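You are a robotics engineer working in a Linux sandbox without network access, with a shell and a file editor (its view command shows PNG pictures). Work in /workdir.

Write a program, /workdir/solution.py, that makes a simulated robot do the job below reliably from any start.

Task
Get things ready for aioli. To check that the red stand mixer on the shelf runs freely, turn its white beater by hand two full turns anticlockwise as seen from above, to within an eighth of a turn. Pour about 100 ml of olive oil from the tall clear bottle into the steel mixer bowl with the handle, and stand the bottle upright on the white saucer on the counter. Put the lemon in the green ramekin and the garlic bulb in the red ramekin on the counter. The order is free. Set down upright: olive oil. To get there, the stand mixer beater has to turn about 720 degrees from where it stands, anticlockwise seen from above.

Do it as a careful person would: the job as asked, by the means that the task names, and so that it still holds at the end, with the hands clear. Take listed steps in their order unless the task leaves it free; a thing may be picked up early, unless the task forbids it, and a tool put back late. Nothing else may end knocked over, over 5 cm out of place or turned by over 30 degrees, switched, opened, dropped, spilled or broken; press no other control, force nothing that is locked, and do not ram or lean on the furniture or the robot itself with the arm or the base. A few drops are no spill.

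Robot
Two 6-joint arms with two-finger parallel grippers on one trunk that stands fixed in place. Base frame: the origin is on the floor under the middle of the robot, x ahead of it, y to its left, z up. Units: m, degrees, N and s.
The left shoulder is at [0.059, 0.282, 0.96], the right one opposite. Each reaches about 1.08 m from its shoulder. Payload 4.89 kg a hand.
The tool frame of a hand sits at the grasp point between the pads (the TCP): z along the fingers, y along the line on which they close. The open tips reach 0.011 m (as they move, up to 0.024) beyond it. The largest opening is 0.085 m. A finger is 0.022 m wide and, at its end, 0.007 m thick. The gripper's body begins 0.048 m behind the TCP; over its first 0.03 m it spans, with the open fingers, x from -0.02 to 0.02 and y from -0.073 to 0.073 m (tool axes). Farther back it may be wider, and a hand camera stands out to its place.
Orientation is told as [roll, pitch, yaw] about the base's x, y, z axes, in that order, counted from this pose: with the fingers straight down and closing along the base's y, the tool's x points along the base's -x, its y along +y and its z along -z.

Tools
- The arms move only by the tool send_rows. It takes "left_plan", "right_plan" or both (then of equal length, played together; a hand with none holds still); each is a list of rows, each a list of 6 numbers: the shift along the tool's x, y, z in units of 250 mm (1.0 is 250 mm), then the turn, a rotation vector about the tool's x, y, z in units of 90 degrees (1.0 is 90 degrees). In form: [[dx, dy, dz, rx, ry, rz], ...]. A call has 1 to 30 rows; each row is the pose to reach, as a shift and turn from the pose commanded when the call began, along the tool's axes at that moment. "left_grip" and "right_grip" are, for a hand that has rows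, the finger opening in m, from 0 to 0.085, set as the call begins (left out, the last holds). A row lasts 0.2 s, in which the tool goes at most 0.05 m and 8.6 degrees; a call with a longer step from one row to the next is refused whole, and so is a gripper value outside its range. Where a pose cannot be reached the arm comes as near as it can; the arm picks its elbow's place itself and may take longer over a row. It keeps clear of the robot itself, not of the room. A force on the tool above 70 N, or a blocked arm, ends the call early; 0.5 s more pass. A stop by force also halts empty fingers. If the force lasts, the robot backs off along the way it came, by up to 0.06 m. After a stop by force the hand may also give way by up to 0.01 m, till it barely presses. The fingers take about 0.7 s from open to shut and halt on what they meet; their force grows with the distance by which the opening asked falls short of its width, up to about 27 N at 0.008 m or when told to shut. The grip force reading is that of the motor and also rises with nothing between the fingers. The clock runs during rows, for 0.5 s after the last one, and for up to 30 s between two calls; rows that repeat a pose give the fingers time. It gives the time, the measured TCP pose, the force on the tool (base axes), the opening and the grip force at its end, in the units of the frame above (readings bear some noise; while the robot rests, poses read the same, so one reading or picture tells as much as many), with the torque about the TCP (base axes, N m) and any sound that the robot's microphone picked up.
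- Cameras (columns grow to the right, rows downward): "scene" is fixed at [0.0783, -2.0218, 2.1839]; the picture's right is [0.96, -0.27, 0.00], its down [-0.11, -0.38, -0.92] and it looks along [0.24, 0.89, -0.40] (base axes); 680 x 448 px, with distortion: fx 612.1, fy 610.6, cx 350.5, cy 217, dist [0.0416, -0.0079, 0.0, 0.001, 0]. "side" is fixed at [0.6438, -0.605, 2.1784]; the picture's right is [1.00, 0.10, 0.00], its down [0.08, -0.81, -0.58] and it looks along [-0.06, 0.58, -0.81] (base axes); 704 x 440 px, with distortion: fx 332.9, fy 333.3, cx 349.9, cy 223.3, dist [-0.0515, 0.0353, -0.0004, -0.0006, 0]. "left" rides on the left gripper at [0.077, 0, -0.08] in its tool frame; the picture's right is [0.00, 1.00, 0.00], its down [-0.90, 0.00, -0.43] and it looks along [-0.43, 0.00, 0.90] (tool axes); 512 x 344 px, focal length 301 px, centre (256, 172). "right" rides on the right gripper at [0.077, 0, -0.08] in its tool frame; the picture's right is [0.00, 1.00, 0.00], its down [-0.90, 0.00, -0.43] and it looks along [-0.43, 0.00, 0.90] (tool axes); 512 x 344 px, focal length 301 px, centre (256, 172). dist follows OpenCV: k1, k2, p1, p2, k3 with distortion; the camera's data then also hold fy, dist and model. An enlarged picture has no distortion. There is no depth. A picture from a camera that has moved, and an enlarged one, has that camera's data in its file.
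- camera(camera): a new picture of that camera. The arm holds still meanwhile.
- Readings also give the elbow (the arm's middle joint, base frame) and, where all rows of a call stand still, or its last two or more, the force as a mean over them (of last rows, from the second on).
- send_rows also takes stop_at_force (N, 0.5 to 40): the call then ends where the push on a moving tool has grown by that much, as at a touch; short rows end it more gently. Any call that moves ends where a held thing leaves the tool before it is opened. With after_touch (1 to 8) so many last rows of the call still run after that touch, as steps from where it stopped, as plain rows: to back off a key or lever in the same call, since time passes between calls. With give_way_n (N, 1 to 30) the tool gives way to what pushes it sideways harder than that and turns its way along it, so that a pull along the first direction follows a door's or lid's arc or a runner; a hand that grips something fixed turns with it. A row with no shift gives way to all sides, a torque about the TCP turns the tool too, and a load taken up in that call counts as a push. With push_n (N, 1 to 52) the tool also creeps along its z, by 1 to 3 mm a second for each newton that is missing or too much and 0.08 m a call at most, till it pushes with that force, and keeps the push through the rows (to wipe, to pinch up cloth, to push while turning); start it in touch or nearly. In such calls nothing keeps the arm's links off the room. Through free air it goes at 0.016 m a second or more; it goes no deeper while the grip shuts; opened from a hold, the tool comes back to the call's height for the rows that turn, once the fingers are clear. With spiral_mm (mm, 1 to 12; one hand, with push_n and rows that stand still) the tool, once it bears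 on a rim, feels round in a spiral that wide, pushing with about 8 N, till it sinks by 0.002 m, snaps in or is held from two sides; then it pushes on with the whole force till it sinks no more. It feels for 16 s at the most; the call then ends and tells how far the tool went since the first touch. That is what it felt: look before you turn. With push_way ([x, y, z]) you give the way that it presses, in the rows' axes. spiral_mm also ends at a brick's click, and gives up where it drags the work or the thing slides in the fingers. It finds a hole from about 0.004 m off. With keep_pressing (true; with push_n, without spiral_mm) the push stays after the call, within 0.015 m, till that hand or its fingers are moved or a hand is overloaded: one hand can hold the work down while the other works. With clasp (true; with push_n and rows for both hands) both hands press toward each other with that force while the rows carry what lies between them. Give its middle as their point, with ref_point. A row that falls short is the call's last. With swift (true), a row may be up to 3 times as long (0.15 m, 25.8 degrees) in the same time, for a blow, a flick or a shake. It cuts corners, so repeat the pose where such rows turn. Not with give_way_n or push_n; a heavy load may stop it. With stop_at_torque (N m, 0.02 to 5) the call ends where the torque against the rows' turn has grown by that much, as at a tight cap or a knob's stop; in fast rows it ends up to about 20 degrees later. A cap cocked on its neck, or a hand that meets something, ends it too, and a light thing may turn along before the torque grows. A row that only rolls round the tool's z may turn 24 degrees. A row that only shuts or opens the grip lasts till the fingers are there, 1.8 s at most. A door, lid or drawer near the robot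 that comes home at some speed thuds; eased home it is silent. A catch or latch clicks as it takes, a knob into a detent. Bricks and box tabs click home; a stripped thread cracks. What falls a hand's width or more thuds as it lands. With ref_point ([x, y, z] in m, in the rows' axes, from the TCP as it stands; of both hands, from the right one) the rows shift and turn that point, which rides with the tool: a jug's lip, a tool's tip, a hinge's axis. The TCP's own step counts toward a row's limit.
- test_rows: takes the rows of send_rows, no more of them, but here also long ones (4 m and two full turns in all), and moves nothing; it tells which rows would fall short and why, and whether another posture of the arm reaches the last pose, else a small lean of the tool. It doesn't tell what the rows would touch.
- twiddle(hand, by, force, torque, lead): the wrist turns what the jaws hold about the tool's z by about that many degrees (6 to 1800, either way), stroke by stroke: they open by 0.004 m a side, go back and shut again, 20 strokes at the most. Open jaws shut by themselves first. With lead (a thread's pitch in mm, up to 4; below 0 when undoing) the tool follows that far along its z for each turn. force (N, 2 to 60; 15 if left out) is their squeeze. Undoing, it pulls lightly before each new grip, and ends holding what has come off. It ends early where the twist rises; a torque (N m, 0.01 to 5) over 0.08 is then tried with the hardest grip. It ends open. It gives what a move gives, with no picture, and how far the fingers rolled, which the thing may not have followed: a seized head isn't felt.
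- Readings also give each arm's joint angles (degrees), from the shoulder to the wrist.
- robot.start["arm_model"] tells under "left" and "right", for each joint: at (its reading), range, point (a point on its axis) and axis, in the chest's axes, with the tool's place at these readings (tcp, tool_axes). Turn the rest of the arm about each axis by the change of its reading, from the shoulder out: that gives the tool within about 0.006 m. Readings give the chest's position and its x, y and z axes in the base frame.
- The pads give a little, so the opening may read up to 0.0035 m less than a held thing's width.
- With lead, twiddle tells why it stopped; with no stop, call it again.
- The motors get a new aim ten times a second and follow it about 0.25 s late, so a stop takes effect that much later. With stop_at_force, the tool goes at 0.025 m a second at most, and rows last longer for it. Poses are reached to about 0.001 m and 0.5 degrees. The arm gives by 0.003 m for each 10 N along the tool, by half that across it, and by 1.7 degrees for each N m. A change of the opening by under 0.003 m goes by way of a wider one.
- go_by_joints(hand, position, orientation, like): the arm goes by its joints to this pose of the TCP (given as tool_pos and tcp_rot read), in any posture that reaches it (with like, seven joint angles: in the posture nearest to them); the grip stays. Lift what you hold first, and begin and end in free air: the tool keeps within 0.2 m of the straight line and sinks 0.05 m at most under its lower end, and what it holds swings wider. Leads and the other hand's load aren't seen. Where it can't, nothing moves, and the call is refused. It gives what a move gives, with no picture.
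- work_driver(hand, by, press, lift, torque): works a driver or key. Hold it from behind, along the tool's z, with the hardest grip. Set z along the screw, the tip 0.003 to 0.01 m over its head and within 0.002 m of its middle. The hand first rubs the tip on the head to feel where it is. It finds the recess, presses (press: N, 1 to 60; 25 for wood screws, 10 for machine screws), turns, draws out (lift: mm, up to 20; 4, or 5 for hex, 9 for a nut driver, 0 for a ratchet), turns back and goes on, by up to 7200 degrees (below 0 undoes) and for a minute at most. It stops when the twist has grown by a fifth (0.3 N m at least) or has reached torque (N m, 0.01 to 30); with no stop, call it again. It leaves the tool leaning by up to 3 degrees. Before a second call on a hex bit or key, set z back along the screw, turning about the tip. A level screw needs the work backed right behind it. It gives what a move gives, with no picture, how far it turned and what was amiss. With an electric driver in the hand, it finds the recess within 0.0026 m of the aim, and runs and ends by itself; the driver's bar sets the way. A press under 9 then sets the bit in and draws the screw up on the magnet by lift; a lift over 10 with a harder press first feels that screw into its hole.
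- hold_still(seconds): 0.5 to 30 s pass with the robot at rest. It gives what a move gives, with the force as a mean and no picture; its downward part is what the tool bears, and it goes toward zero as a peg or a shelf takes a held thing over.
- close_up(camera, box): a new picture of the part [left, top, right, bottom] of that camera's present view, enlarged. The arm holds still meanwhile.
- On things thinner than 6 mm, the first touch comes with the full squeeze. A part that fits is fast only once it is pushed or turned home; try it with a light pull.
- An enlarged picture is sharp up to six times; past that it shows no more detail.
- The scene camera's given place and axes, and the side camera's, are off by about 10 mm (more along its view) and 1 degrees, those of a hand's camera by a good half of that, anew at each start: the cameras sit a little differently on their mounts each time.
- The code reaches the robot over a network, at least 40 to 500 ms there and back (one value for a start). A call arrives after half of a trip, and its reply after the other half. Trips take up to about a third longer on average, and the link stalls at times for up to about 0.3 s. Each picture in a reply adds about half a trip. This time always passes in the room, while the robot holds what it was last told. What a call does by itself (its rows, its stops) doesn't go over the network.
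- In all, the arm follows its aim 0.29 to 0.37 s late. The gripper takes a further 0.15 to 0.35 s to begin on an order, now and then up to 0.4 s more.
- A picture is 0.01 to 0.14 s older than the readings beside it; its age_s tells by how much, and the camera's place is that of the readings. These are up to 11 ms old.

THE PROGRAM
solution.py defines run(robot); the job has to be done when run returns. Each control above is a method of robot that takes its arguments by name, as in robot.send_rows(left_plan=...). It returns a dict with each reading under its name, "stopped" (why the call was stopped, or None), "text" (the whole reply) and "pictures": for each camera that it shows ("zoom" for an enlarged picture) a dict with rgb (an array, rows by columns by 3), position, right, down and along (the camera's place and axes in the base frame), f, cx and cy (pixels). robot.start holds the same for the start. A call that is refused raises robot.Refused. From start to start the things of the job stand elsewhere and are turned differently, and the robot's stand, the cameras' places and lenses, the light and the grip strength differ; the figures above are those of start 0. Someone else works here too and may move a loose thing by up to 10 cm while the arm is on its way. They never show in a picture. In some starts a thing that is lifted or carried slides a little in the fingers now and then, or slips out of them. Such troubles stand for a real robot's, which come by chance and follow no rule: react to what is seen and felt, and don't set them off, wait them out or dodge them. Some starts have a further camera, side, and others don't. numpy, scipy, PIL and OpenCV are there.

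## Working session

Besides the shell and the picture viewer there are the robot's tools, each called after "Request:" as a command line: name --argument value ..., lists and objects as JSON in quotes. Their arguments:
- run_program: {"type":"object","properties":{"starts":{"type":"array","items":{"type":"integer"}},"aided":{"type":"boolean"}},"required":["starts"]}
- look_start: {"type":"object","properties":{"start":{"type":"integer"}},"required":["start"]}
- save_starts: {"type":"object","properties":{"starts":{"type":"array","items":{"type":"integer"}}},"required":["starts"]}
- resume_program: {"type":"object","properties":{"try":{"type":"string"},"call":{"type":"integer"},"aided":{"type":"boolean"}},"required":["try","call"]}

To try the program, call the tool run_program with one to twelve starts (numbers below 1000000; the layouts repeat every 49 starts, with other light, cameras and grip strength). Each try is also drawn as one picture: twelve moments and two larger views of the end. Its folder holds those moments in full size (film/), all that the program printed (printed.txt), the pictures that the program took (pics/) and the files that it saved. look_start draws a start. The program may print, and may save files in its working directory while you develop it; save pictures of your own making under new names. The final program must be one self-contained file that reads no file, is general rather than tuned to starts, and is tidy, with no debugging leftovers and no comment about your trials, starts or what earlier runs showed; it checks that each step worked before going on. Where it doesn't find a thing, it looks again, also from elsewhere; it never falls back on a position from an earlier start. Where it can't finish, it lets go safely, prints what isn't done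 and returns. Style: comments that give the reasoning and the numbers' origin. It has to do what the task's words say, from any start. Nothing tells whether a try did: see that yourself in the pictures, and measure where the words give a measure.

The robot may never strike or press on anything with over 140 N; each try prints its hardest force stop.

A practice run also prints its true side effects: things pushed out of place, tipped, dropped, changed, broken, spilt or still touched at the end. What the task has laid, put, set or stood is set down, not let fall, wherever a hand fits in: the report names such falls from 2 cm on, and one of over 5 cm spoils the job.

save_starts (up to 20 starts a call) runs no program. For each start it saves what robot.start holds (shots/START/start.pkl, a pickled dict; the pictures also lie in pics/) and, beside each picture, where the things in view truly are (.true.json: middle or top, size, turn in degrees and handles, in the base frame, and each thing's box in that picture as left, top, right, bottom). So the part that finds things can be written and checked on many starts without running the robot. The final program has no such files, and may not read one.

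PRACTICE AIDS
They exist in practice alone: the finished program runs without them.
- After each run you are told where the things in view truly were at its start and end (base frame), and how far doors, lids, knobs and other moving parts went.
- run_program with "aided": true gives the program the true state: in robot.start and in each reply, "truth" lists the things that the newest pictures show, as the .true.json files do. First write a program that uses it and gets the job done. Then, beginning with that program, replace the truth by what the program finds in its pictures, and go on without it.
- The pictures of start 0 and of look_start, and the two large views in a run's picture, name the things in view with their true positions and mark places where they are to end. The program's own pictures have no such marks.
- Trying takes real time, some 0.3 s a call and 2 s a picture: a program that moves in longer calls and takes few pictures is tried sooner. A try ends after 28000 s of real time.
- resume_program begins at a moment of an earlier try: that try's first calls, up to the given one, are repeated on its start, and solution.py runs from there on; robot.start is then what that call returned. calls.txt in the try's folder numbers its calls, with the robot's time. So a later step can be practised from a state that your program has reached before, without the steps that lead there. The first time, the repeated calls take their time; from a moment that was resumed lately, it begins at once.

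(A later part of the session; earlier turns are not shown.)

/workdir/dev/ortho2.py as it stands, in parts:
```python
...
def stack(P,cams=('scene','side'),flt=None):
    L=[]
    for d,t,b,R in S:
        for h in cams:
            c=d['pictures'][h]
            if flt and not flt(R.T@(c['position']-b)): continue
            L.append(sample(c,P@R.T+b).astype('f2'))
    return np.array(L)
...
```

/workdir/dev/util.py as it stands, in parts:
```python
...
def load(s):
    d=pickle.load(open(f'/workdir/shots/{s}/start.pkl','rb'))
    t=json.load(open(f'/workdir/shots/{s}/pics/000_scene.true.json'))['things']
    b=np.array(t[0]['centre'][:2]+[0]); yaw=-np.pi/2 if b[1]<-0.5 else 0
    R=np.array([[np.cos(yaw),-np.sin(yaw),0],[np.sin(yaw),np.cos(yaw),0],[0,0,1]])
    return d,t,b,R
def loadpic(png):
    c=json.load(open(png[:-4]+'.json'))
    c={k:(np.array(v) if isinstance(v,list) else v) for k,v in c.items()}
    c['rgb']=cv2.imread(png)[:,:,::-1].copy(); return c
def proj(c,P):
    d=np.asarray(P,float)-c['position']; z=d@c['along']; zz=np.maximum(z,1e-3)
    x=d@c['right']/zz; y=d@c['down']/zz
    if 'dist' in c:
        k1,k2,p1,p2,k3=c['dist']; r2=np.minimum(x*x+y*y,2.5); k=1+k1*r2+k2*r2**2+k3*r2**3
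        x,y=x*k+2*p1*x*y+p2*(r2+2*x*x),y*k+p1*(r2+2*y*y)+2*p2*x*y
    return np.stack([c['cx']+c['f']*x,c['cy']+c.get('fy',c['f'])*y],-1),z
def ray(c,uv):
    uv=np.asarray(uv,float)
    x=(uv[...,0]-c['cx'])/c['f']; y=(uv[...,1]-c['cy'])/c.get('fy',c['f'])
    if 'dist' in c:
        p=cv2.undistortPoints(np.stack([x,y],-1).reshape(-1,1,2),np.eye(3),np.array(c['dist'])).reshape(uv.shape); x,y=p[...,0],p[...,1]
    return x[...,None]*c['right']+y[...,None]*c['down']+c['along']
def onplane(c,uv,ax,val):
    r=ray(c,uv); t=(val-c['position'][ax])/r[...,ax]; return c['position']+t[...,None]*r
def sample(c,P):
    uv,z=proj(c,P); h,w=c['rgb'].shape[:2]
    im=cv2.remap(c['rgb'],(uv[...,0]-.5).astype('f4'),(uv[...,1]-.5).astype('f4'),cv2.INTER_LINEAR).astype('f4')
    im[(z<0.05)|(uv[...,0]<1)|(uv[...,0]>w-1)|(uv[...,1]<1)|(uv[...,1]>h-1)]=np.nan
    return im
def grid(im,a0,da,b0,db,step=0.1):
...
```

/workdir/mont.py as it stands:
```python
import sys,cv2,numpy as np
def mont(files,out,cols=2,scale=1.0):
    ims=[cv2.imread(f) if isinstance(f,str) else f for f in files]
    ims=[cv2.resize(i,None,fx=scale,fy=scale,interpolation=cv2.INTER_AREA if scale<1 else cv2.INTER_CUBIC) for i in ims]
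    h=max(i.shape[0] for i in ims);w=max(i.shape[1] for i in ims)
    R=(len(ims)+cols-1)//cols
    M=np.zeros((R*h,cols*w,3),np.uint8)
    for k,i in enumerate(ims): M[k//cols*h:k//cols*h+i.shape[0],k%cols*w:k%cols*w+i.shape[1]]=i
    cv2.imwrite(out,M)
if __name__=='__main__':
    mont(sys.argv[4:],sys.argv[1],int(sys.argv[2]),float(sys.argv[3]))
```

View /tmp/a.png

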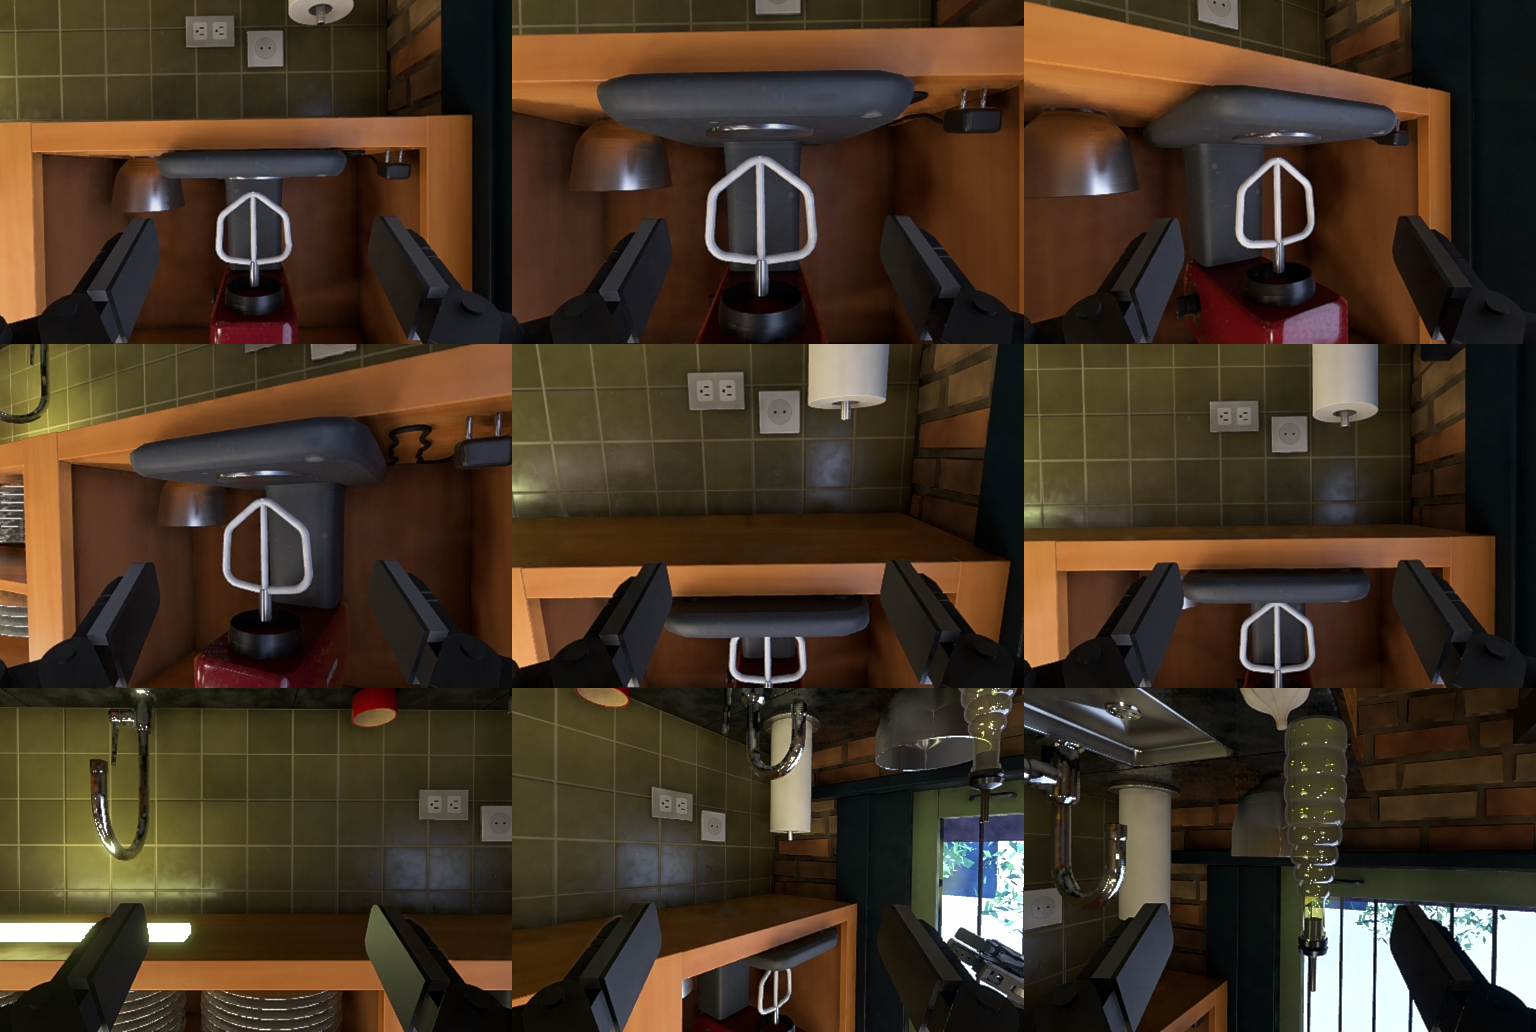

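```bash
cd /workdir/dev; cat >> util.py <<'E'
def tri(obs):
    A=np.zeros((3,3));b=np.zeros(3)
    for c,uv in obs:
        r=ray(c,np.array(uv,float)); r/=np.linalg.norm(r); M=np.eye(3)-np.outer(r,r); A+=M; b+=M@c['position']
    P=np.linalg.solve(A,b)
    return P,[float(np.linalg.norm(proj(c,P)[0]-uv).round(1)) for c,uv in obs]
E
cat > m1.py <<'E'
from util import *
np.set_printoptions(precision=3,suppress=True)
D='/workdir/runs/005_start0/pics/'
C={k:loadpic(glob.glob(D+f'{k:03d}_*.png')[0]) for k in(2,5,7,12,14,17,19,22,24,27,31,34)}
o=np.array([0.85,0.27,0])
def T(n,*a):
    P,e=tri([(C[k],(u,v)) for k,u,v in a]); print(n,P-o,e)
T('shelf corner',(5,471,115),(19,471,192),(17,496,217),(12,426,91),(24,345,217))
T('bay left in',(5,427,147),(19,425,221),(12,407,116))
T('bay right in',(5,33,152),(19,43,227),(14,72,118),(24,171,288))
T('beater tip',(5,252,192),(7,247,156),(12,255,158),(14,263,155),(19,252,259))
T('shaft bottom',(5,254,260),(7,250,260),(12,254,247),(14,265,245))
T('shaft top',(5,254,284),(7,250,295),(12,255,274),(14,266,277))
T('towel rod',(17,334,75),(19,320,82),(24,278,151))
T('socket',(5,265,48),(17,268,68),(19,265,90),(22,499,135),(24,201,138))
for n,k,u,v,ax,val in[('wall corner',17,400,150,0,1.11),('frame edge',5,443,60,1,0.55),('basefl',7,402,85,2,1.41),('tap2 top',22,118,172,1,-0.52),('tap2 end',22,98,73,1,-0.52),('tap1 top',27,70,217,1,0.135),('bottle tip',27,290,303,1,0.194),('light',22,190,236,2,1.34)]:
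    print(n,onplane(C[k],np.array([u,v],float),ax,val)-o)
res=0.0006
v=np.arange(0.2,-0.2,-res); z=np.arange(1.72,1.34,-res); V,Z=np.meshgrid(v,z)
a=np.nan_to_num(sample(C[7],np.stack([0*V,V,Z],-1)+o)).astype('u1')[:,:,::-1]
a=grid(a,v[0],-res,z[0],-res,0.05)
res=0.0006
# bottle side view
c=C[27]; B=np.array([0.467,0.194,0]); d=B-c['position']; d[2]=0; d/=np.linalg.norm(d); s=np.array([d[1],-d[0],0])
t=np.arange(-0.1,0.1,res); z=np.arange(1.22,0.84,-res); Tt,Z=np.meshgrid(t,z)
b=np.nan_to_num(sample(c,B+Tt[...,None]*s+Z[...,None]*[0,0,1])); b=(255*(b/255)**.6).astype('u1')[:,:,::-1]
b=grid(b,t[0],res,z[0],-res,0.05)
z1=cv2.imread(D+'008_zoom.png'); z2=cv2.imread(D+'029_zoom.png')
cv2.imwrite('/tmp/a.png',np.hstack([a[:630],b[:630]]))
mont([D+'008_zoom.png',D+'009_zoom.png',D+'028_zoom.png',D+'029_zoom.png'],'/tmp/b.png',2,0.9)
E
python3 m1.py
```

```text
shelf corner [-0.063  0.287  1.344] [1.5, 2.2, 1.8, 3.1, 2.7]
bay left in [-0.066  0.23   1.384] [1.2, 3.0, 1.8]
bay right in [-0.047 -0.283  1.39 ] [7.8, 3.3, 3.5, 3.2]
beater tip [-0.004  0.003  1.449] [1.1, 1.5, 0.9, 1.1, 0.4]
shaft bottom [-0.     0.005  1.556] [3.0, 0.6, 4.2, 1.2]
shaft top [-0.     0.005  1.591] [2.6, 0.8, 2.8, 0.3]
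towel rod [0.056 0.118 1.168] [1.6, 0.9, 0.3]
socket [0.264 0.03  1.128] [1.8, 1.0, 0.7, 2.5, 1.0]
wall corner [0.26  0.321 1.301]
frame edge [-0.017  0.28   1.255]
basefl [-0.115  0.105  1.41 ]
tap2 top [ 0.068 -0.79   1.217]
tap2 end [ 0.005 -0.79   1.065]
tap1 top [-0.104 -0.135  1.076]
bottle tip [-0.382 -0.076  1.169]
light [ 0.12  -0.677  1.34 ]
```

View /tmp/a.png

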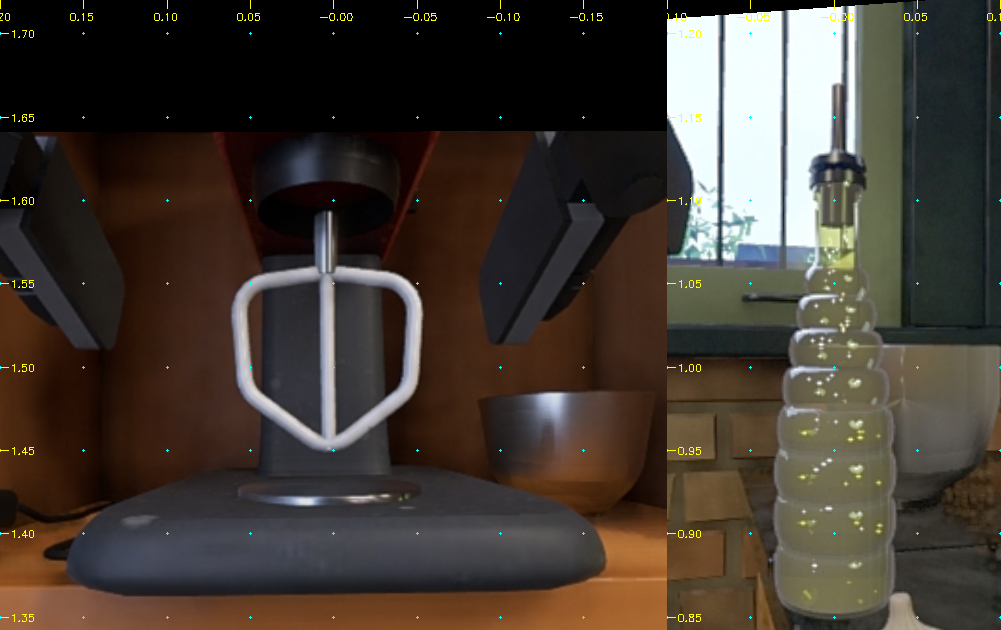

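View /tmp/b.png

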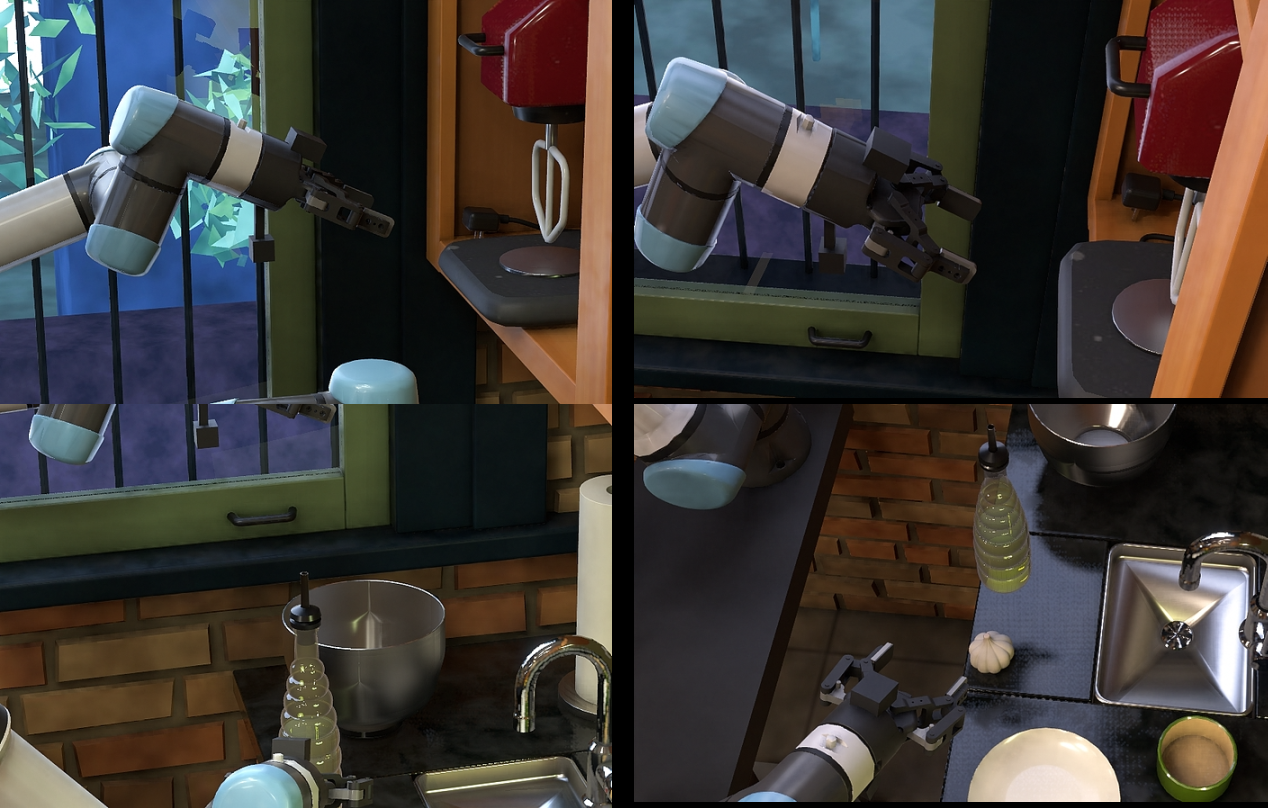

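```bash
cd /workdir/dev; cat > m2.py <<'E'
from util import *
np.set_printoptions(precision=3,suppress=True)
S={s:load(s)[0]['pictures'] for s in(1,7,15,9,35,0,18)}
print('head',tri([(S[1]['scene'],(77,105)),(S[7]['scene'],(218,192)),(S[15]['scene'],(122,104)),(S[9]['scene'],(617,168)),(S[35]['scene'],(72,160)),(S[35]['side'],(208,275))]))
print('mastfoot',tri([(S[1]['scene'],(103,410)),(S[7]['scene'],(223,355)),(S[0]['scene'],(160,355))]))
for s,uv in((7,(342,402)),(7,(260,428)),(7,(178,303)),(15,(258,256))): print('table',onplane(S[s]['scene'],np.array(uv,float),2,0.797))
D='/workdir/runs/005_start0/pics/'
C={k:loadpic(glob.glob(D+f'{k:03d}_*.png')[0]) for k in(2,5,7,8,9,12,14,17,19,22,24,27,28,29,31,34)}
o=np.array([0.85,0.27,0])
res=0.002
u=np.arange(-0.8,0.3,res); z=np.arange(1.45,0.8,-res); U,Z=np.meshgrid(u,z)
L=[]
for k in(24,31,34,28):
    a=np.nan_to_num(sample(C[k],np.stack([U,0*U+0.29,Z],-1)+o)); a=(255*(a/255)**.55).astype('u1')[:,:,::-1]; L.append(grid(a,u[0],res,z[0],-res))
res=0.001
u=np.arange(-0.45,0.1,res); z=np.arange(1.72,1.395,-res); U,Z=np.meshgrid(u,z)
for k in(8,9):
    a=np.nan_to_num(sample(C[k],np.stack([U,0*U+0.0,Z],-1)+o)); a=(255*(a/255)**.7).astype('u1')[:,:,::-1]; L.append(grid(a,u[0],res,z[0],-res,0.05))
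mont(L,'/tmp/a.png',2,1.2)
E
python3 m2.py
```

```text
head (array([-0.044, -0.015,  1.544]), [10.7, 5.8, 4.6, 13.9, 12.2, 9.8])
mastfoot (array([-0.096, -0.114,  0.881]), [2.7, 0.5, 1.2])
table [ 0.206 -0.547  0.797]
table [-0.122 -0.502  0.797]
table [-0.056  0.568  0.797]
table [0.159 0.536 0.797]
```

View /tmp/a.png

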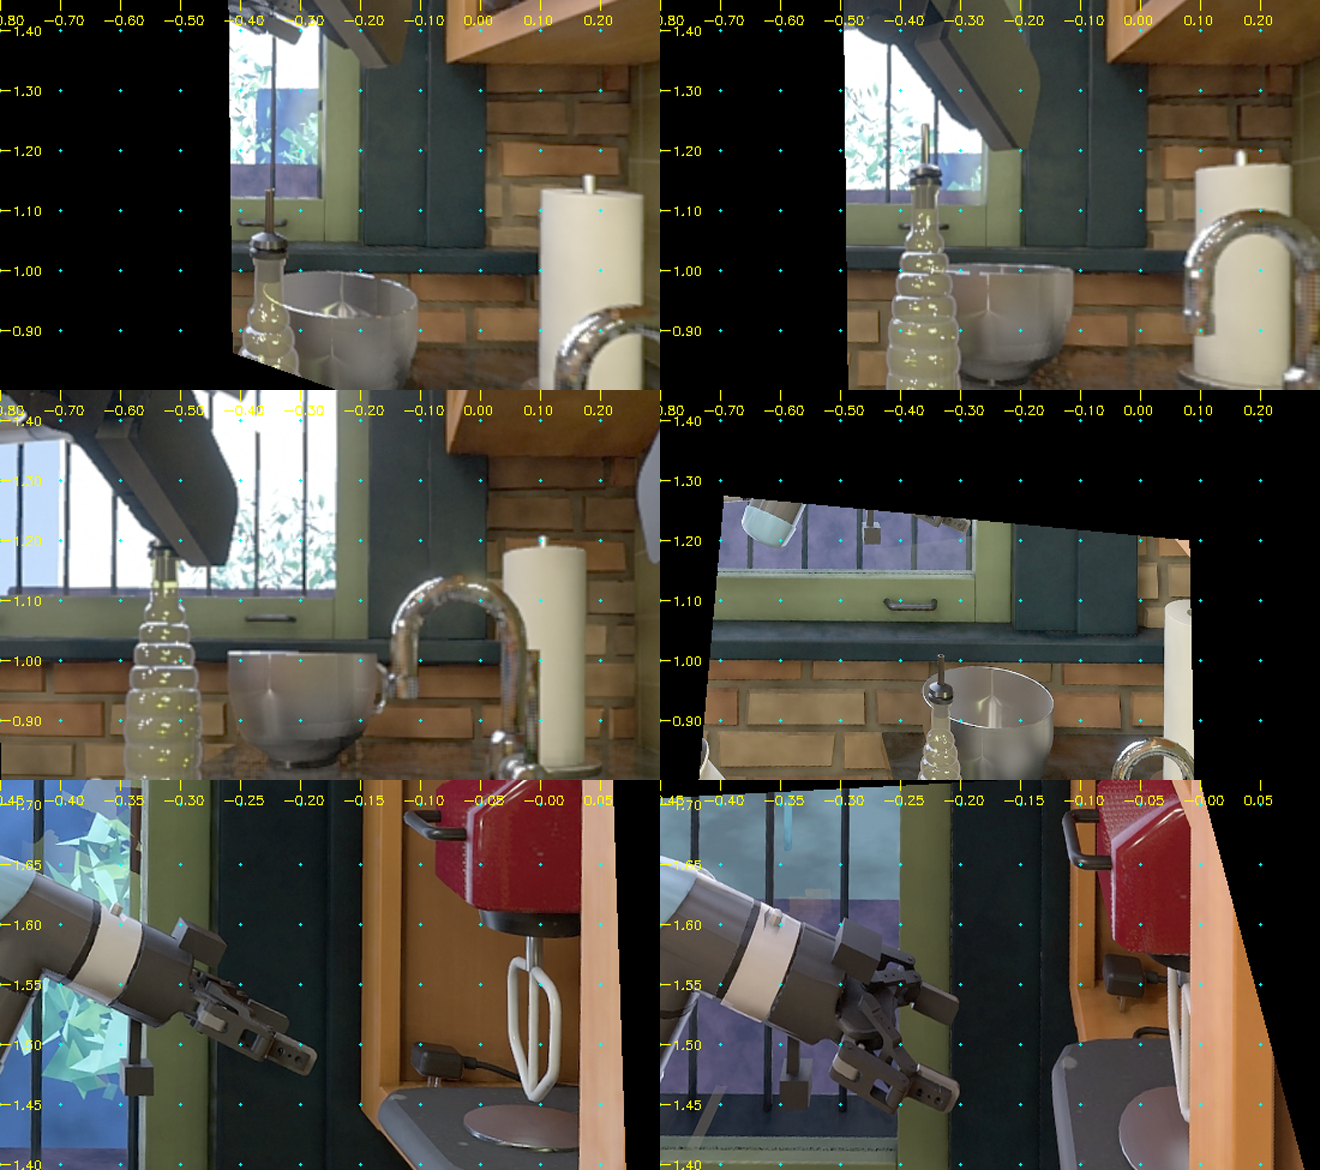

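```bash
mkdir -p /workdir/dev/parts && cd /workdir/dev/parts && cat > p1_geometry.py <<'E'
"""Get things ready for aioli.

The kitchen's furniture is known by its measures, but not where the robot stands in it, nor
where the loose things are: both are found in the pictures. Every move is planned with a
model of the arms against that furniture and those things, so either arm may do any step.

Units are m, N, s and radians. "Base" is the robot's frame. "Room" has its origin on the floor
under the beater's axis, u into the tiled wall and v to the left along it.
"""
import cv2
import numpy as np
from scipy import ndimage, optimize
from scipy.spatial.transform import Rotation

rad = np.radians
UP = np.array([0.0, 0.0, 1.0])
HANDS = ("left", "right")


class Stuck(Exception):
    """A step cannot go on as planned."""


def unit(v):
    return v / np.linalg.norm(v, axis=-1, keepdims=True)


def dot(a, b):
    return np.einsum("...i,...i->...", a, b)


def level(angle):
    """Horizontal unit vectors at these headings."""
    angle = np.asarray(angle, float)
    return np.stack([np.cos(angle), np.sin(angle), np.zeros_like(angle)], -1)


def turn(axis, angle):
    """Rotation matrices about a unit axis."""
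    vector = np.asarray(axis, float) * np.asarray(angle, float)[..., None]
    return Rotation.from_rotvec(vector.reshape(-1, 3)).as_matrix().reshape(vector.shape + (3,))


def tool_axes(y, z):
    """Tool orientations from the closing line y and the fingers' direction z."""
    y, z = np.broadcast_arrays(y, z)
    return np.stack([np.cross(y, z), y, z], -1)


def mesh(*values):
    """All combinations of the values, as one flat array for each."""
    return [m.ravel() for m in np.meshgrid(*values, indexing="ij")]


def wrap(angle, period=2 * np.pi):
    return (angle + period / 2) % period - period / 2


# ------------------------------------------------------------------------------- the arms
# Link lengths from robot.start["arm_model"]. The formulas are those of the right arm; the left
# is its mirror image in y.
SHOULDER = np.array([0.06, -0.42, 0.96])
UPPER_ARM, FOREARM, WRIST_ASIDE, WRIST_AHEAD, WRIST_TO_TCP = 0.425, 0.392, 0.134, 0.1, 0.242
MIRROR = {"right": np.array([1.0, 1.0, 1.0]), "left": np.array([1.0, -1.0, 1.0])}
FINGERS_DOWN = np.diag([-1.0, 1.0, -1.0])
# The joints' ranges less a margin. The elbow and the fifth joint also keep off their straight
# positions, so that rows of tool poses lead the arm through one and the same posture.
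JOINT_LOW = rad([-160, -85, 10, -58, 22, -165])
JOINT_HIGH = rad([160, 104, 156, 265, 142, 165])
# How far a joint's turn moves the hand, roughly (m per radian): the measure of a path's length.
JOINT_WEIGHT = np.array([0.7, 0.7, 0.55, 0.3, 0.3, 0.15])
OPEN = 0.085


def forward(hand, q):
    """TCP positions, tool axes and the links (as capsules: end, end, radius) for joints q."""
    q1, q2, q3, q4, q5, q6 = np.moveaxis(np.asarray(q, float), -1, 0)
    out, aside = level(q1), level(q1 + np.pi / 2)

    def leaning(angle):
        return np.sin(angle)[..., None] * out + np.cos(angle)[..., None] * UP

    shoulder = SHOULDER + 0 * out
    elbow = shoulder + UPPER_ARM * leaning(q2)
    wrist1 = elbow + FOREARM * leaning(q2 + q3)
    ahead = leaning(q2 + q3 - q4 + np.pi / 2)
    wrist2 = wrist1 + WRIST_ASIDE * aside
    wrist3 = wrist2 + WRIST_AHEAD * ahead
    z = np.cos(q5)[..., None] * aside + np.sin(q5)[..., None] * np.cross(aside, ahead)
    y = np.sin(q6)[..., None] * ahead + np.cos(q6)[..., None] * np.cross(ahead, z)
    # Radii of the housings as seen in the pictures, with 5 mm to spare.
    links = [(shoulder - 0.14 * UP, shoulder + 0.01 * UP, 0.07),
             (shoulder, shoulder + 0.15 * aside, 0.07),
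             (shoulder + 0.138 * aside, elbow + 0.138 * aside, 0.058),
             (elbow + 0.15 * aside, elbow + 0.01 * aside, 0.068),
             (elbow + 0.007 * aside, wrist1 + 0.007 * aside, 0.048),
             (wrist1 - 0.025 * aside, wrist2, 0.048),
             (wrist2 - 0.025 * ahead, wrist3, 0.048),
             (wrist3 - 0.025 * z, wrist3 + 0.14 * z, 0.046)]
    m = MIRROR[hand]
    return ((wrist3 + WRIST_TO_TCP * z) * m, tool_axes(y * m * m[1], z * m),
            [(a * m, b * m, r) for a, b, r in links])


def inverse(hand, p, axes):
    """Joints for tool poses, in the elbow-up posture of the start; NaN where there are none."""
    m = MIRROR[hand]
    y, z = axes[..., 1] * m * m[1], axes[..., 2] * m
    reach = p * m - WRIST_TO_TCP * z - SHOULDER
    with np.errstate(invalid="ignore", divide="ignore"):
        q1 = (np.arctan2(reach[..., 1], reach[..., 0])
              - np.arcsin(WRIST_ASIDE / np.hypot(reach[..., 0], reach[..., 1])))
        out, aside = level(q1), level(q1 + np.pi / 2)
        q5 = np.arccos(dot(z, aside))
        pitch = np.arctan2(-dot(z, out), -z[..., 2])
        ahead = np.cos(pitch)[..., None] * out - np.sin(pitch)[..., None] * UP
        q6 = np.arctan2(dot(y, ahead), dot(y, np.cross(ahead, z)))
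        reach = reach - WRIST_AHEAD * ahead
        r, h = dot(reach, out), reach[..., 2]
        q3 = np.arccos((r * r + h * h - UPPER_ARM ** 2 - FOREARM ** 2) / (2 * UPPER_ARM * FOREARM))
        q2 = np.arctan2(r, h) - np.arctan2(FOREARM * np.sin(q3), UPPER_ARM + FOREARM * np.cos(q3))
    middle = (JOINT_LOW[3] + JOINT_HIGH[3]) / 2
    q = np.stack([wrap(q1), q2, q3, wrap(q2 + q3 - pitch - middle) + middle, q5, q6], -1)
    q[~np.all((q >= JOINT_LOW) & (q <= JOINT_HIGH), -1)] = np.nan
    return q


def finger_reach(opening):
    """How far the tips stand beyond the TCP: 11 mm open, 24 mm shut, on an arc between."""
    return 0.024 - 0.013 * (opening / OPEN) ** 2


def hand_balls(opening):
    """The gripper as balls (x, y, z, radius) in the tool frame."""
    half, tip = opening / 2, finger_reach(opening)
    balls = [(0, 0, -0.085, 0.04),  # palm
             (0.086, 0, -0.095, 0.019), (0.06, 0, -0.11, 0.012),  # camera and its stalk
             (-0.042, 0, -0.095, 0.027)]  # the box on the back of the hand
    for s in (-1, 1):
        balls += [(0, s * (0.03 + 0.55 * half), -0.063, 0.023),  # knuckle
                  (0, s * (half + 0.014), tip - 0.048, 0.016)]
        # A finger's end is 22 by 7 mm: small balls along its two edges.
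        balls += [(x, s * (half + r), tip - back, r) for x in (-0.0075, 0.0075)
                  for back, r in ((0.0035, 0.0035), (0.013, 0.004), (0.024, 0.0055))]
    return np.array(balls)


def to_segment(points, a, b):
    """Distances from points to segments."""
    along = b - a
    t = np.clip(dot(points - a, along) / np.maximum(dot(along, along), 1e-12), 0, 1)
    off = points - a - t[..., None] * along
    return np.sqrt(dot(off, off))


# ---------------------------------------------------------------------------- the kitchen
# Measures of the fixed furniture in the room frame, triangulated from hand-camera pictures.
COUNTER_Z = 0.87
COUNTER_U, COUNTER_V = (-0.42, 0.26), (-1.6, 0.315)
SINKS = [(-0.25, -0.045, -0.255, -0.015), (-0.27, 0.095, -1.075, -0.465)]  # u, u, v, v
SHELF_U, SHELF_Z = -0.063, 1.344
BAY_V = (-0.283, 0.23)
ROOM_BOXES = np.array([  # u, u, v, v, z, z
    (COUNTER_U[0], 1, -3, 1, 0, COUNTER_Z),
    (COUNTER_U[1], 1, -3, 1, 0, 3),  # tiled wall
    (-3, 1, 0.30, 1, 0, 3),  # window wall with its frames
    (-3, 0.1, 0.265, 1, 0.985, 1.09),  # sill and window handle
    (SHELF_U, 1, -3, 1, SHELF_Z, 1.39),  # lowest shelf board
    (SHELF_U, 1, -3, BAY_V[0], SHELF_Z, 3), (SHELF_U, 1, BAY_V[1], 1, SHELF_Z, 3),
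    (SHELF_U, 1, -3, 1, 1.84, 3), (0.075, 1, -3, 1, SHELF_Z, 3),  # around the mixer's bay
    (-0.115, 1, -0.115, 0.115, 1.385, 1.43),  # the mixer's foot
    (-0.045, 1, -0.06, 0.06, 1.605, 1.8), (-0.115, 1, -0.06, 0.06, 1.65, 1.8),  # head, handle
    (-0.05, 1, 0.12, 0.23, 1.39, 1.445),  # its plug
    (0.03, 1, -0.283, -0.09, 1.39, 1.5),  # the spare bowl beside it
    (-0.12, 1, -1.4, -1.1, 0, 1.06)])  # soap and sponge
ROOM_RODS = [  # end, end, radius
    ((0.05, 0.117, 0.87), (0.05, 0.117, 1.13), 0.062),  # paper towels
    ((-0.046, -0.135, 0.87), (-0.046, -0.135, 0.925), 0.026),  # drinking water tap
    ((-0.046, -0.135, 0.92), (-0.046, -0.135, 1.05), 0.013),
    ((-0.055, -0.135, 1.06), (-0.085, -0.135, 1.082), 0.018),
    ((-0.105, -0.135, 1.082), (-0.135, -0.135, 1.06), 0.018),
    ((-0.145, -0.135, 1.05), (-0.145, -0.135, 0.985), 0.015),
    ((-0.046, -0.135, 0.92), (-0.046, -0.19, 0.92), 0.016),  # its lever
    ((-0.046, -0.187, 0.92), (-0.046, -0.2, 1.01), 0.009),
    ((0.2, -0.79, 0.87), (0.2, -0.79, 1.2), 0.04),  # mixer tap
    ((0.2, -0.79, 0.93), (0.2, -0.87, 1.0), 0.035),
    ((0.2, -0.79, 1.2), (0.03, -0.79, 1.2), 0.05),
    ((0.012, -0.79, 1.2), (0.012, -0.79, 1.06), 0.025)]
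# The robot's own table and camera mast, in the base frame.
TABLE = np.array([(-0.16, 0.2, -0.57, 0.57, 0, 0.81)])
MAST = [((-0.1, 0, 0.8), (-0.1, 0, 1.5), 0.05), ((-0.07, 0, 1.55), (-0.02, 0, 1.54), 0.09)]

# The loose things, all taken as round about an upright axis.
BOTTLE_PROFILE = np.array([  # height over its foot, radius
    (0.0, 0.0345), (0.105, 0.0345), (0.125, 0.031), (0.145, 0.027), (0.165, 0.023),
    (0.183, 0.018), (0.195, 0.013), (0.238, 0.013), (0.24, 0.017), (0.257, 0.016),
    (0.262, 0.004), (0.305, 0.004)])
BOTTLE_HEIGHT = BOTTLE_PROFILE[-1, 0]
BOWL_RADIUS, BOWL_RIM_Z = 0.1, 1.02
SAUCER_RADIUS, SAUCER_RIM_Z, SAUCER_FLOOR_Z = 0.088, 0.895, 0.886
RAMEKIN_RADIUS, RAMEKIN_RIM_Z, RAMEKIN_FLOOR_Z = 0.046, 0.922, 0.881
FRUIT_SIZE = {"lemon": (0.084, 0.058, 0.057), "garlic": (0.056, 0.056, 0.051)}
RAMEKIN_WALL = [((0.0435, 0.87), (0.0435, 0.9195), 0.003)]
SECTIONS = {  # strokes (radius, z) to (radius, z) with a thickness, turned about the axis
    "bottle": [((0, 0.87), (0, 0.98), 0.035), ((0, 0.98), (0, 1.03), 0.027),
               ((0, 1.03), (0, 1.12), 0.018), ((0, 1.12), (0, 1.172), 0.006)],
    "bowl": [((0.06, 0.88), (0.095, 0.95), 0.004), ((0.095, 0.95), (0.1, 1.017), 0.004),
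             ((0.115, 0.945), (0.118, 0.99), 0.012)],  # the handle, wherever it points
    "saucer": [((0, 0.88), (0.083, 0.889), 0.006)],
    "green ramekin": RAMEKIN_WALL, "red ramekin": RAMEKIN_WALL,
    "lemon": [((0, 0.899), (0.013, 0.899), 0.029)],
    "garlic": [((0, 0.895), (0, 0.896), 0.028)]}


def to_boxes(points, boxes):
    """Distance from points to the nearest of some boxes (below 0 inside)."""
    nearest = np.inf
    x, y, z = (np.ascontiguousarray(points[..., i]) for i in range(3))
    for x0, x1, y0, y1, z0, z1 in boxes:
        dx, dy, dz = np.maximum(x0 - x, x - x1), np.maximum(y0 - y, y - y1), np.maximum(z0 - z, z - z1)
        outside = np.sqrt(np.maximum(dx, 0) ** 2 + np.maximum(dy, 0) ** 2 + np.maximum(dz, 0) ** 2)
        nearest = np.minimum(nearest, outside + np.minimum(np.maximum(np.maximum(dx, dy), dz), 0))
    return nearest


class World:
    """What is known so far: the room's place, the things' places and the state of the arms."""

    def __init__(self):
        self.origin, self.yaw = np.zeros(3), 0.0
        self.things = {}  # name: the point on the counter under its middle
        self.joints = {}
        self.opening = dict.fromkeys(HANDS, OPEN)
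        self.load = dict.fromkeys(HANDS)  # balls, in the tool frame, of what a hand holds
        self.surveyed = False

    def to_room(self, p):
        return (p - self.origin) @ turn(UP, self.yaw)

    def to_base(self, p):
        return np.asarray(p, float) @ turn(UP, self.yaw).T + self.origin

    def distance(self, points, skip=()):
        """Distance from points to the furniture and to the things that are not skipped."""
        room = self.to_room(points)
        d = to_boxes(room, ROOM_BOXES)
        for a, b, r in ROOM_RODS:
            d = np.minimum(d, to_segment(room, np.array(a), np.array(b)) - r)
        if "beater" not in skip:
            d = np.minimum(d, to_segment(room, 1.5 * UP, 1.56 * UP) - 0.06)
        if not self.surveyed and "unknown" not in skip:
            # Until the tall things are found, they may stand anywhere on the counter.
            d = np.minimum(d, to_boxes(room, [(COUNTER_U[0], 1, -3, 1, 0, COUNTER_Z + BOTTLE_HEIGHT)]))
        for name, at in self.things.items():
            if name not in skip:
                flat = np.stack([np.hypot(points[..., 0] - at[0], points[..., 1] - at[1]),
                                 points[..., 2] - at[2] + COUNTER_Z], -1)
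                for a, b, r in SECTIONS[name]:
                    d = np.minimum(d, to_segment(flat, np.array(a), np.array(b)) - r)
        return d

    def body(self, hand):
        """Capsules around an arm as it stands, with its hand and load."""
        p, axes, links = forward(hand, self.joints[hand])
        balls = [(0, y, z, 0.035) for y in (-0.045, 0.045) for z in (-0.06, -0.01)] + [(0.07, 0, -0.095, 0.035)]
        if self.load[hand] is not None:
            balls += list(self.load[hand])
        return links + [(p + axes @ b[:3], p + axes @ b[:3], b[3]) for b in map(np.array, balls)]

    def to_robot(self, points, hand):
        """Distance from points to the robot's table, its mast and the arm other than this."""
        d = to_boxes(points, TABLE)
        for a, b, r in MAST + self.body(other(hand)):
            d = np.minimum(d, to_segment(points, np.asarray(a), np.asarray(b)) - r)
        return d

    def gap(self, hand, q, skip=(), opening=None, load=False):
        """For each set of joints, how near the arm, hand and load come to anything (-1: no pose)."""
        q = np.asarray(q, float)
        flat = q.reshape(-1, 6)
        result = np.full(len(flat), -1.0)
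        valid = np.flatnonzero(~np.isnan(flat[:, 0]))
        balls = hand_balls(self.opening[hand] if opening is None else opening)
        load = self.load[hand] if load is False else load
        if load is not None:
            balls = np.vstack([balls, load])
        for i in range(0, len(valid), 400):  # in portions that fit the processor's cache
            p, axes, links = forward(hand, flat[valid[i:i + 400]])
            centres, radii = [], []
            for (a, b, r), count in zip(links[2:], (7, 3, 9, 4, 4, 5)):
                centres.append(a[:, None] + np.linspace(0, 1, count)[:, None] * (b - a)[:, None])
                radii += [r] * count
            centres.append(p[:, None] + balls[:, :3] @ np.swapaxes(axes, 1, 2))
            centres, radii = np.concatenate(centres, 1), np.concatenate([radii, balls[:, 3]])
            d = np.minimum(self.distance(centres, skip), self.to_robot(centres, hand)) - radii
            # The arm against itself: from the wrist on (ball 19) against the trunk and the upper
            # arm, and from the last wrist link on (ball 27) against the forearm.
            for link, first in ((0, 19), (1, 19), (2, 23), (4, 28)):
                a, b, r = links[link]
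                own = to_segment(centres[:, first:], a[:, None], b[:, None]) - r - radii[first:]
                d[:, first:] = np.minimum(d[:, first:], own + 0.01)
            result[valid[i:i + 400]] = d.min(1)
        return result.reshape(q.shape[:-1])


def other(hand):
    return "left" if hand == "right" else "right"


def find_path(start, goal, is_free, draw, weight, rng):
    """A polyline through free states (RRT-Connect, then shortened), or None."""

    def line(a, b):
        count = int(np.linalg.norm((b - a) * weight) / 0.012) + 2
        return a + np.linspace(0, 1, count)[1:, None] * (b - a)

    def grow(tree, target, limit):
        nodes, parents = tree
        near = int(np.argmin(np.linalg.norm((np.array(nodes) - target) * weight, axis=1)))
        states = line(nodes[near], target)
        free = is_free(states[:limit])
        count = len(free) if free.all() else int(np.argmin(free))
        if count:
            nodes.append(states[count - 1])
            parents.append(near)
        return count, count == len(states)

    def branch(tree):
        chain, i = [], len(tree[0]) - 1
        while i >= 0:
            chain.append(tree[0][i])
            i = tree[1][i]
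        return chain

    if is_free(line(start, goal)).all():
        return np.array([start, goal])
    trees = ([start], [-1]), ([goal], [-1])
    for attempt in range(700):
        this, that = trees[attempt % 2], trees[1 - attempt % 2]
        if grow(this, draw(), 20)[0] and grow(that, this[0][-1], None)[1]:
            break
    else:
        return None
    path = branch(trees[0])[::-1] + branch(trees[1])[1:]
    for _ in range(40):
        if len(path) < 3:
            break
        i, j = np.sort(rng.choice(len(path) - 1, 2, replace=False))
        a, b = (path[k] + rng.random() * (path[k + 1] - path[k]) for k in (i, j))
        if is_free(line(a, b)).all():
            path = path[:i + 1] + [a, b] + path[j + 1:]
    return np.array(path)


def densify(path, weight):
    """The states along a polyline, some 4 mm apart."""
    length = np.concatenate([[0], np.cumsum(np.linalg.norm(np.diff(path, axis=0) * weight, axis=1))])
    s = np.linspace(0, length[-1], int(length[-1] / 0.004) + 2)
    return np.stack([np.interp(s, length, column) for column in path.T], -1)

E
cd .. ; cat > t1.py <<'E'
exec(open('parts/p1_geometry.py').read())
import pickle,time
np.set_printoptions(precision=4,suppress=True)
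data=[('left',[0.6205, 0.1295, 1.4993],[0.8, -64.9, 32.5],[33.5, 15.0, 49.7, 104.7, 146.4, 44.4]),('left',[0.6276, 0.3729, 1.5015],[0.5, -65.1, -26.5],[-28.6, -10.5, 78.4, 119.2, 42.4, -30.8]),('right',[0.7, -0.2508, 1.0508],[-0.4, -65.1, 85.4],[-17.0, 22.0, 92.2, 90.1, 27.4, -116.9]),('right',[0.4202, -0.0491, 1.0493],[-0.6, -65.1, 70.4],[6.1, -3.0, 143.4, 184.1, 35.7, -40.7])]
W=World(); W.origin=np.array([.85,.27,0]); W.surveyed=True
W.joints={h:rad([0.5,-3.8,80.9,77.1,90,.5]) for h in HANDS}
for h,p,r,q in data:
    P,R,_=forward(h,rad(q)); R0=Rotation.from_euler('xyz',r,degrees=True).as_matrix()@FINGERS_DOWN
    print(P-p,np.degrees(Rotation.from_matrix(R.T@R0).magnitude()),np.degrees(inverse(h,np.array(p),R0)),W.gap(h,rad(q)))
q=np.random.uniform(JOINT_LOW,JOINT_HIGH,(4000,6)); t=time.time(); g=W.gap('left',q); print(time.time()-t,(g>0.03).mean())
t=time.time(); W.gap('left',q[:20]); print(time.time()-t, W.gap('left',W.joints['left']))
E
python3 t1.py
```

```text
[-0.0003  0.0007  0.0004] 0.024381385043749575 [nan nan nan nan nan nan] 0.03842881801230024
[-0.0003  0.0002 -0.0001] 0.06660060062956637 [-28.5595 -10.4556  78.3782 119.2812  42.3945 -30.7909] -0.05673535392134145
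[-0.     -0.0001  0.0001] 0.0669831878760065 [ -16.9828   21.9972   92.1975   90.1685   27.4493 -116.8575] 0.08937104862736014
[-0.0001 -0.      0.0001] 0.08085604614067812 [  6.07    -2.935  143.4051 184.1706  35.6157 -40.6656] 0.08846720632411813
0.278977632522583 0.0935
0.0024220943450927734 0.07845941800954483
```

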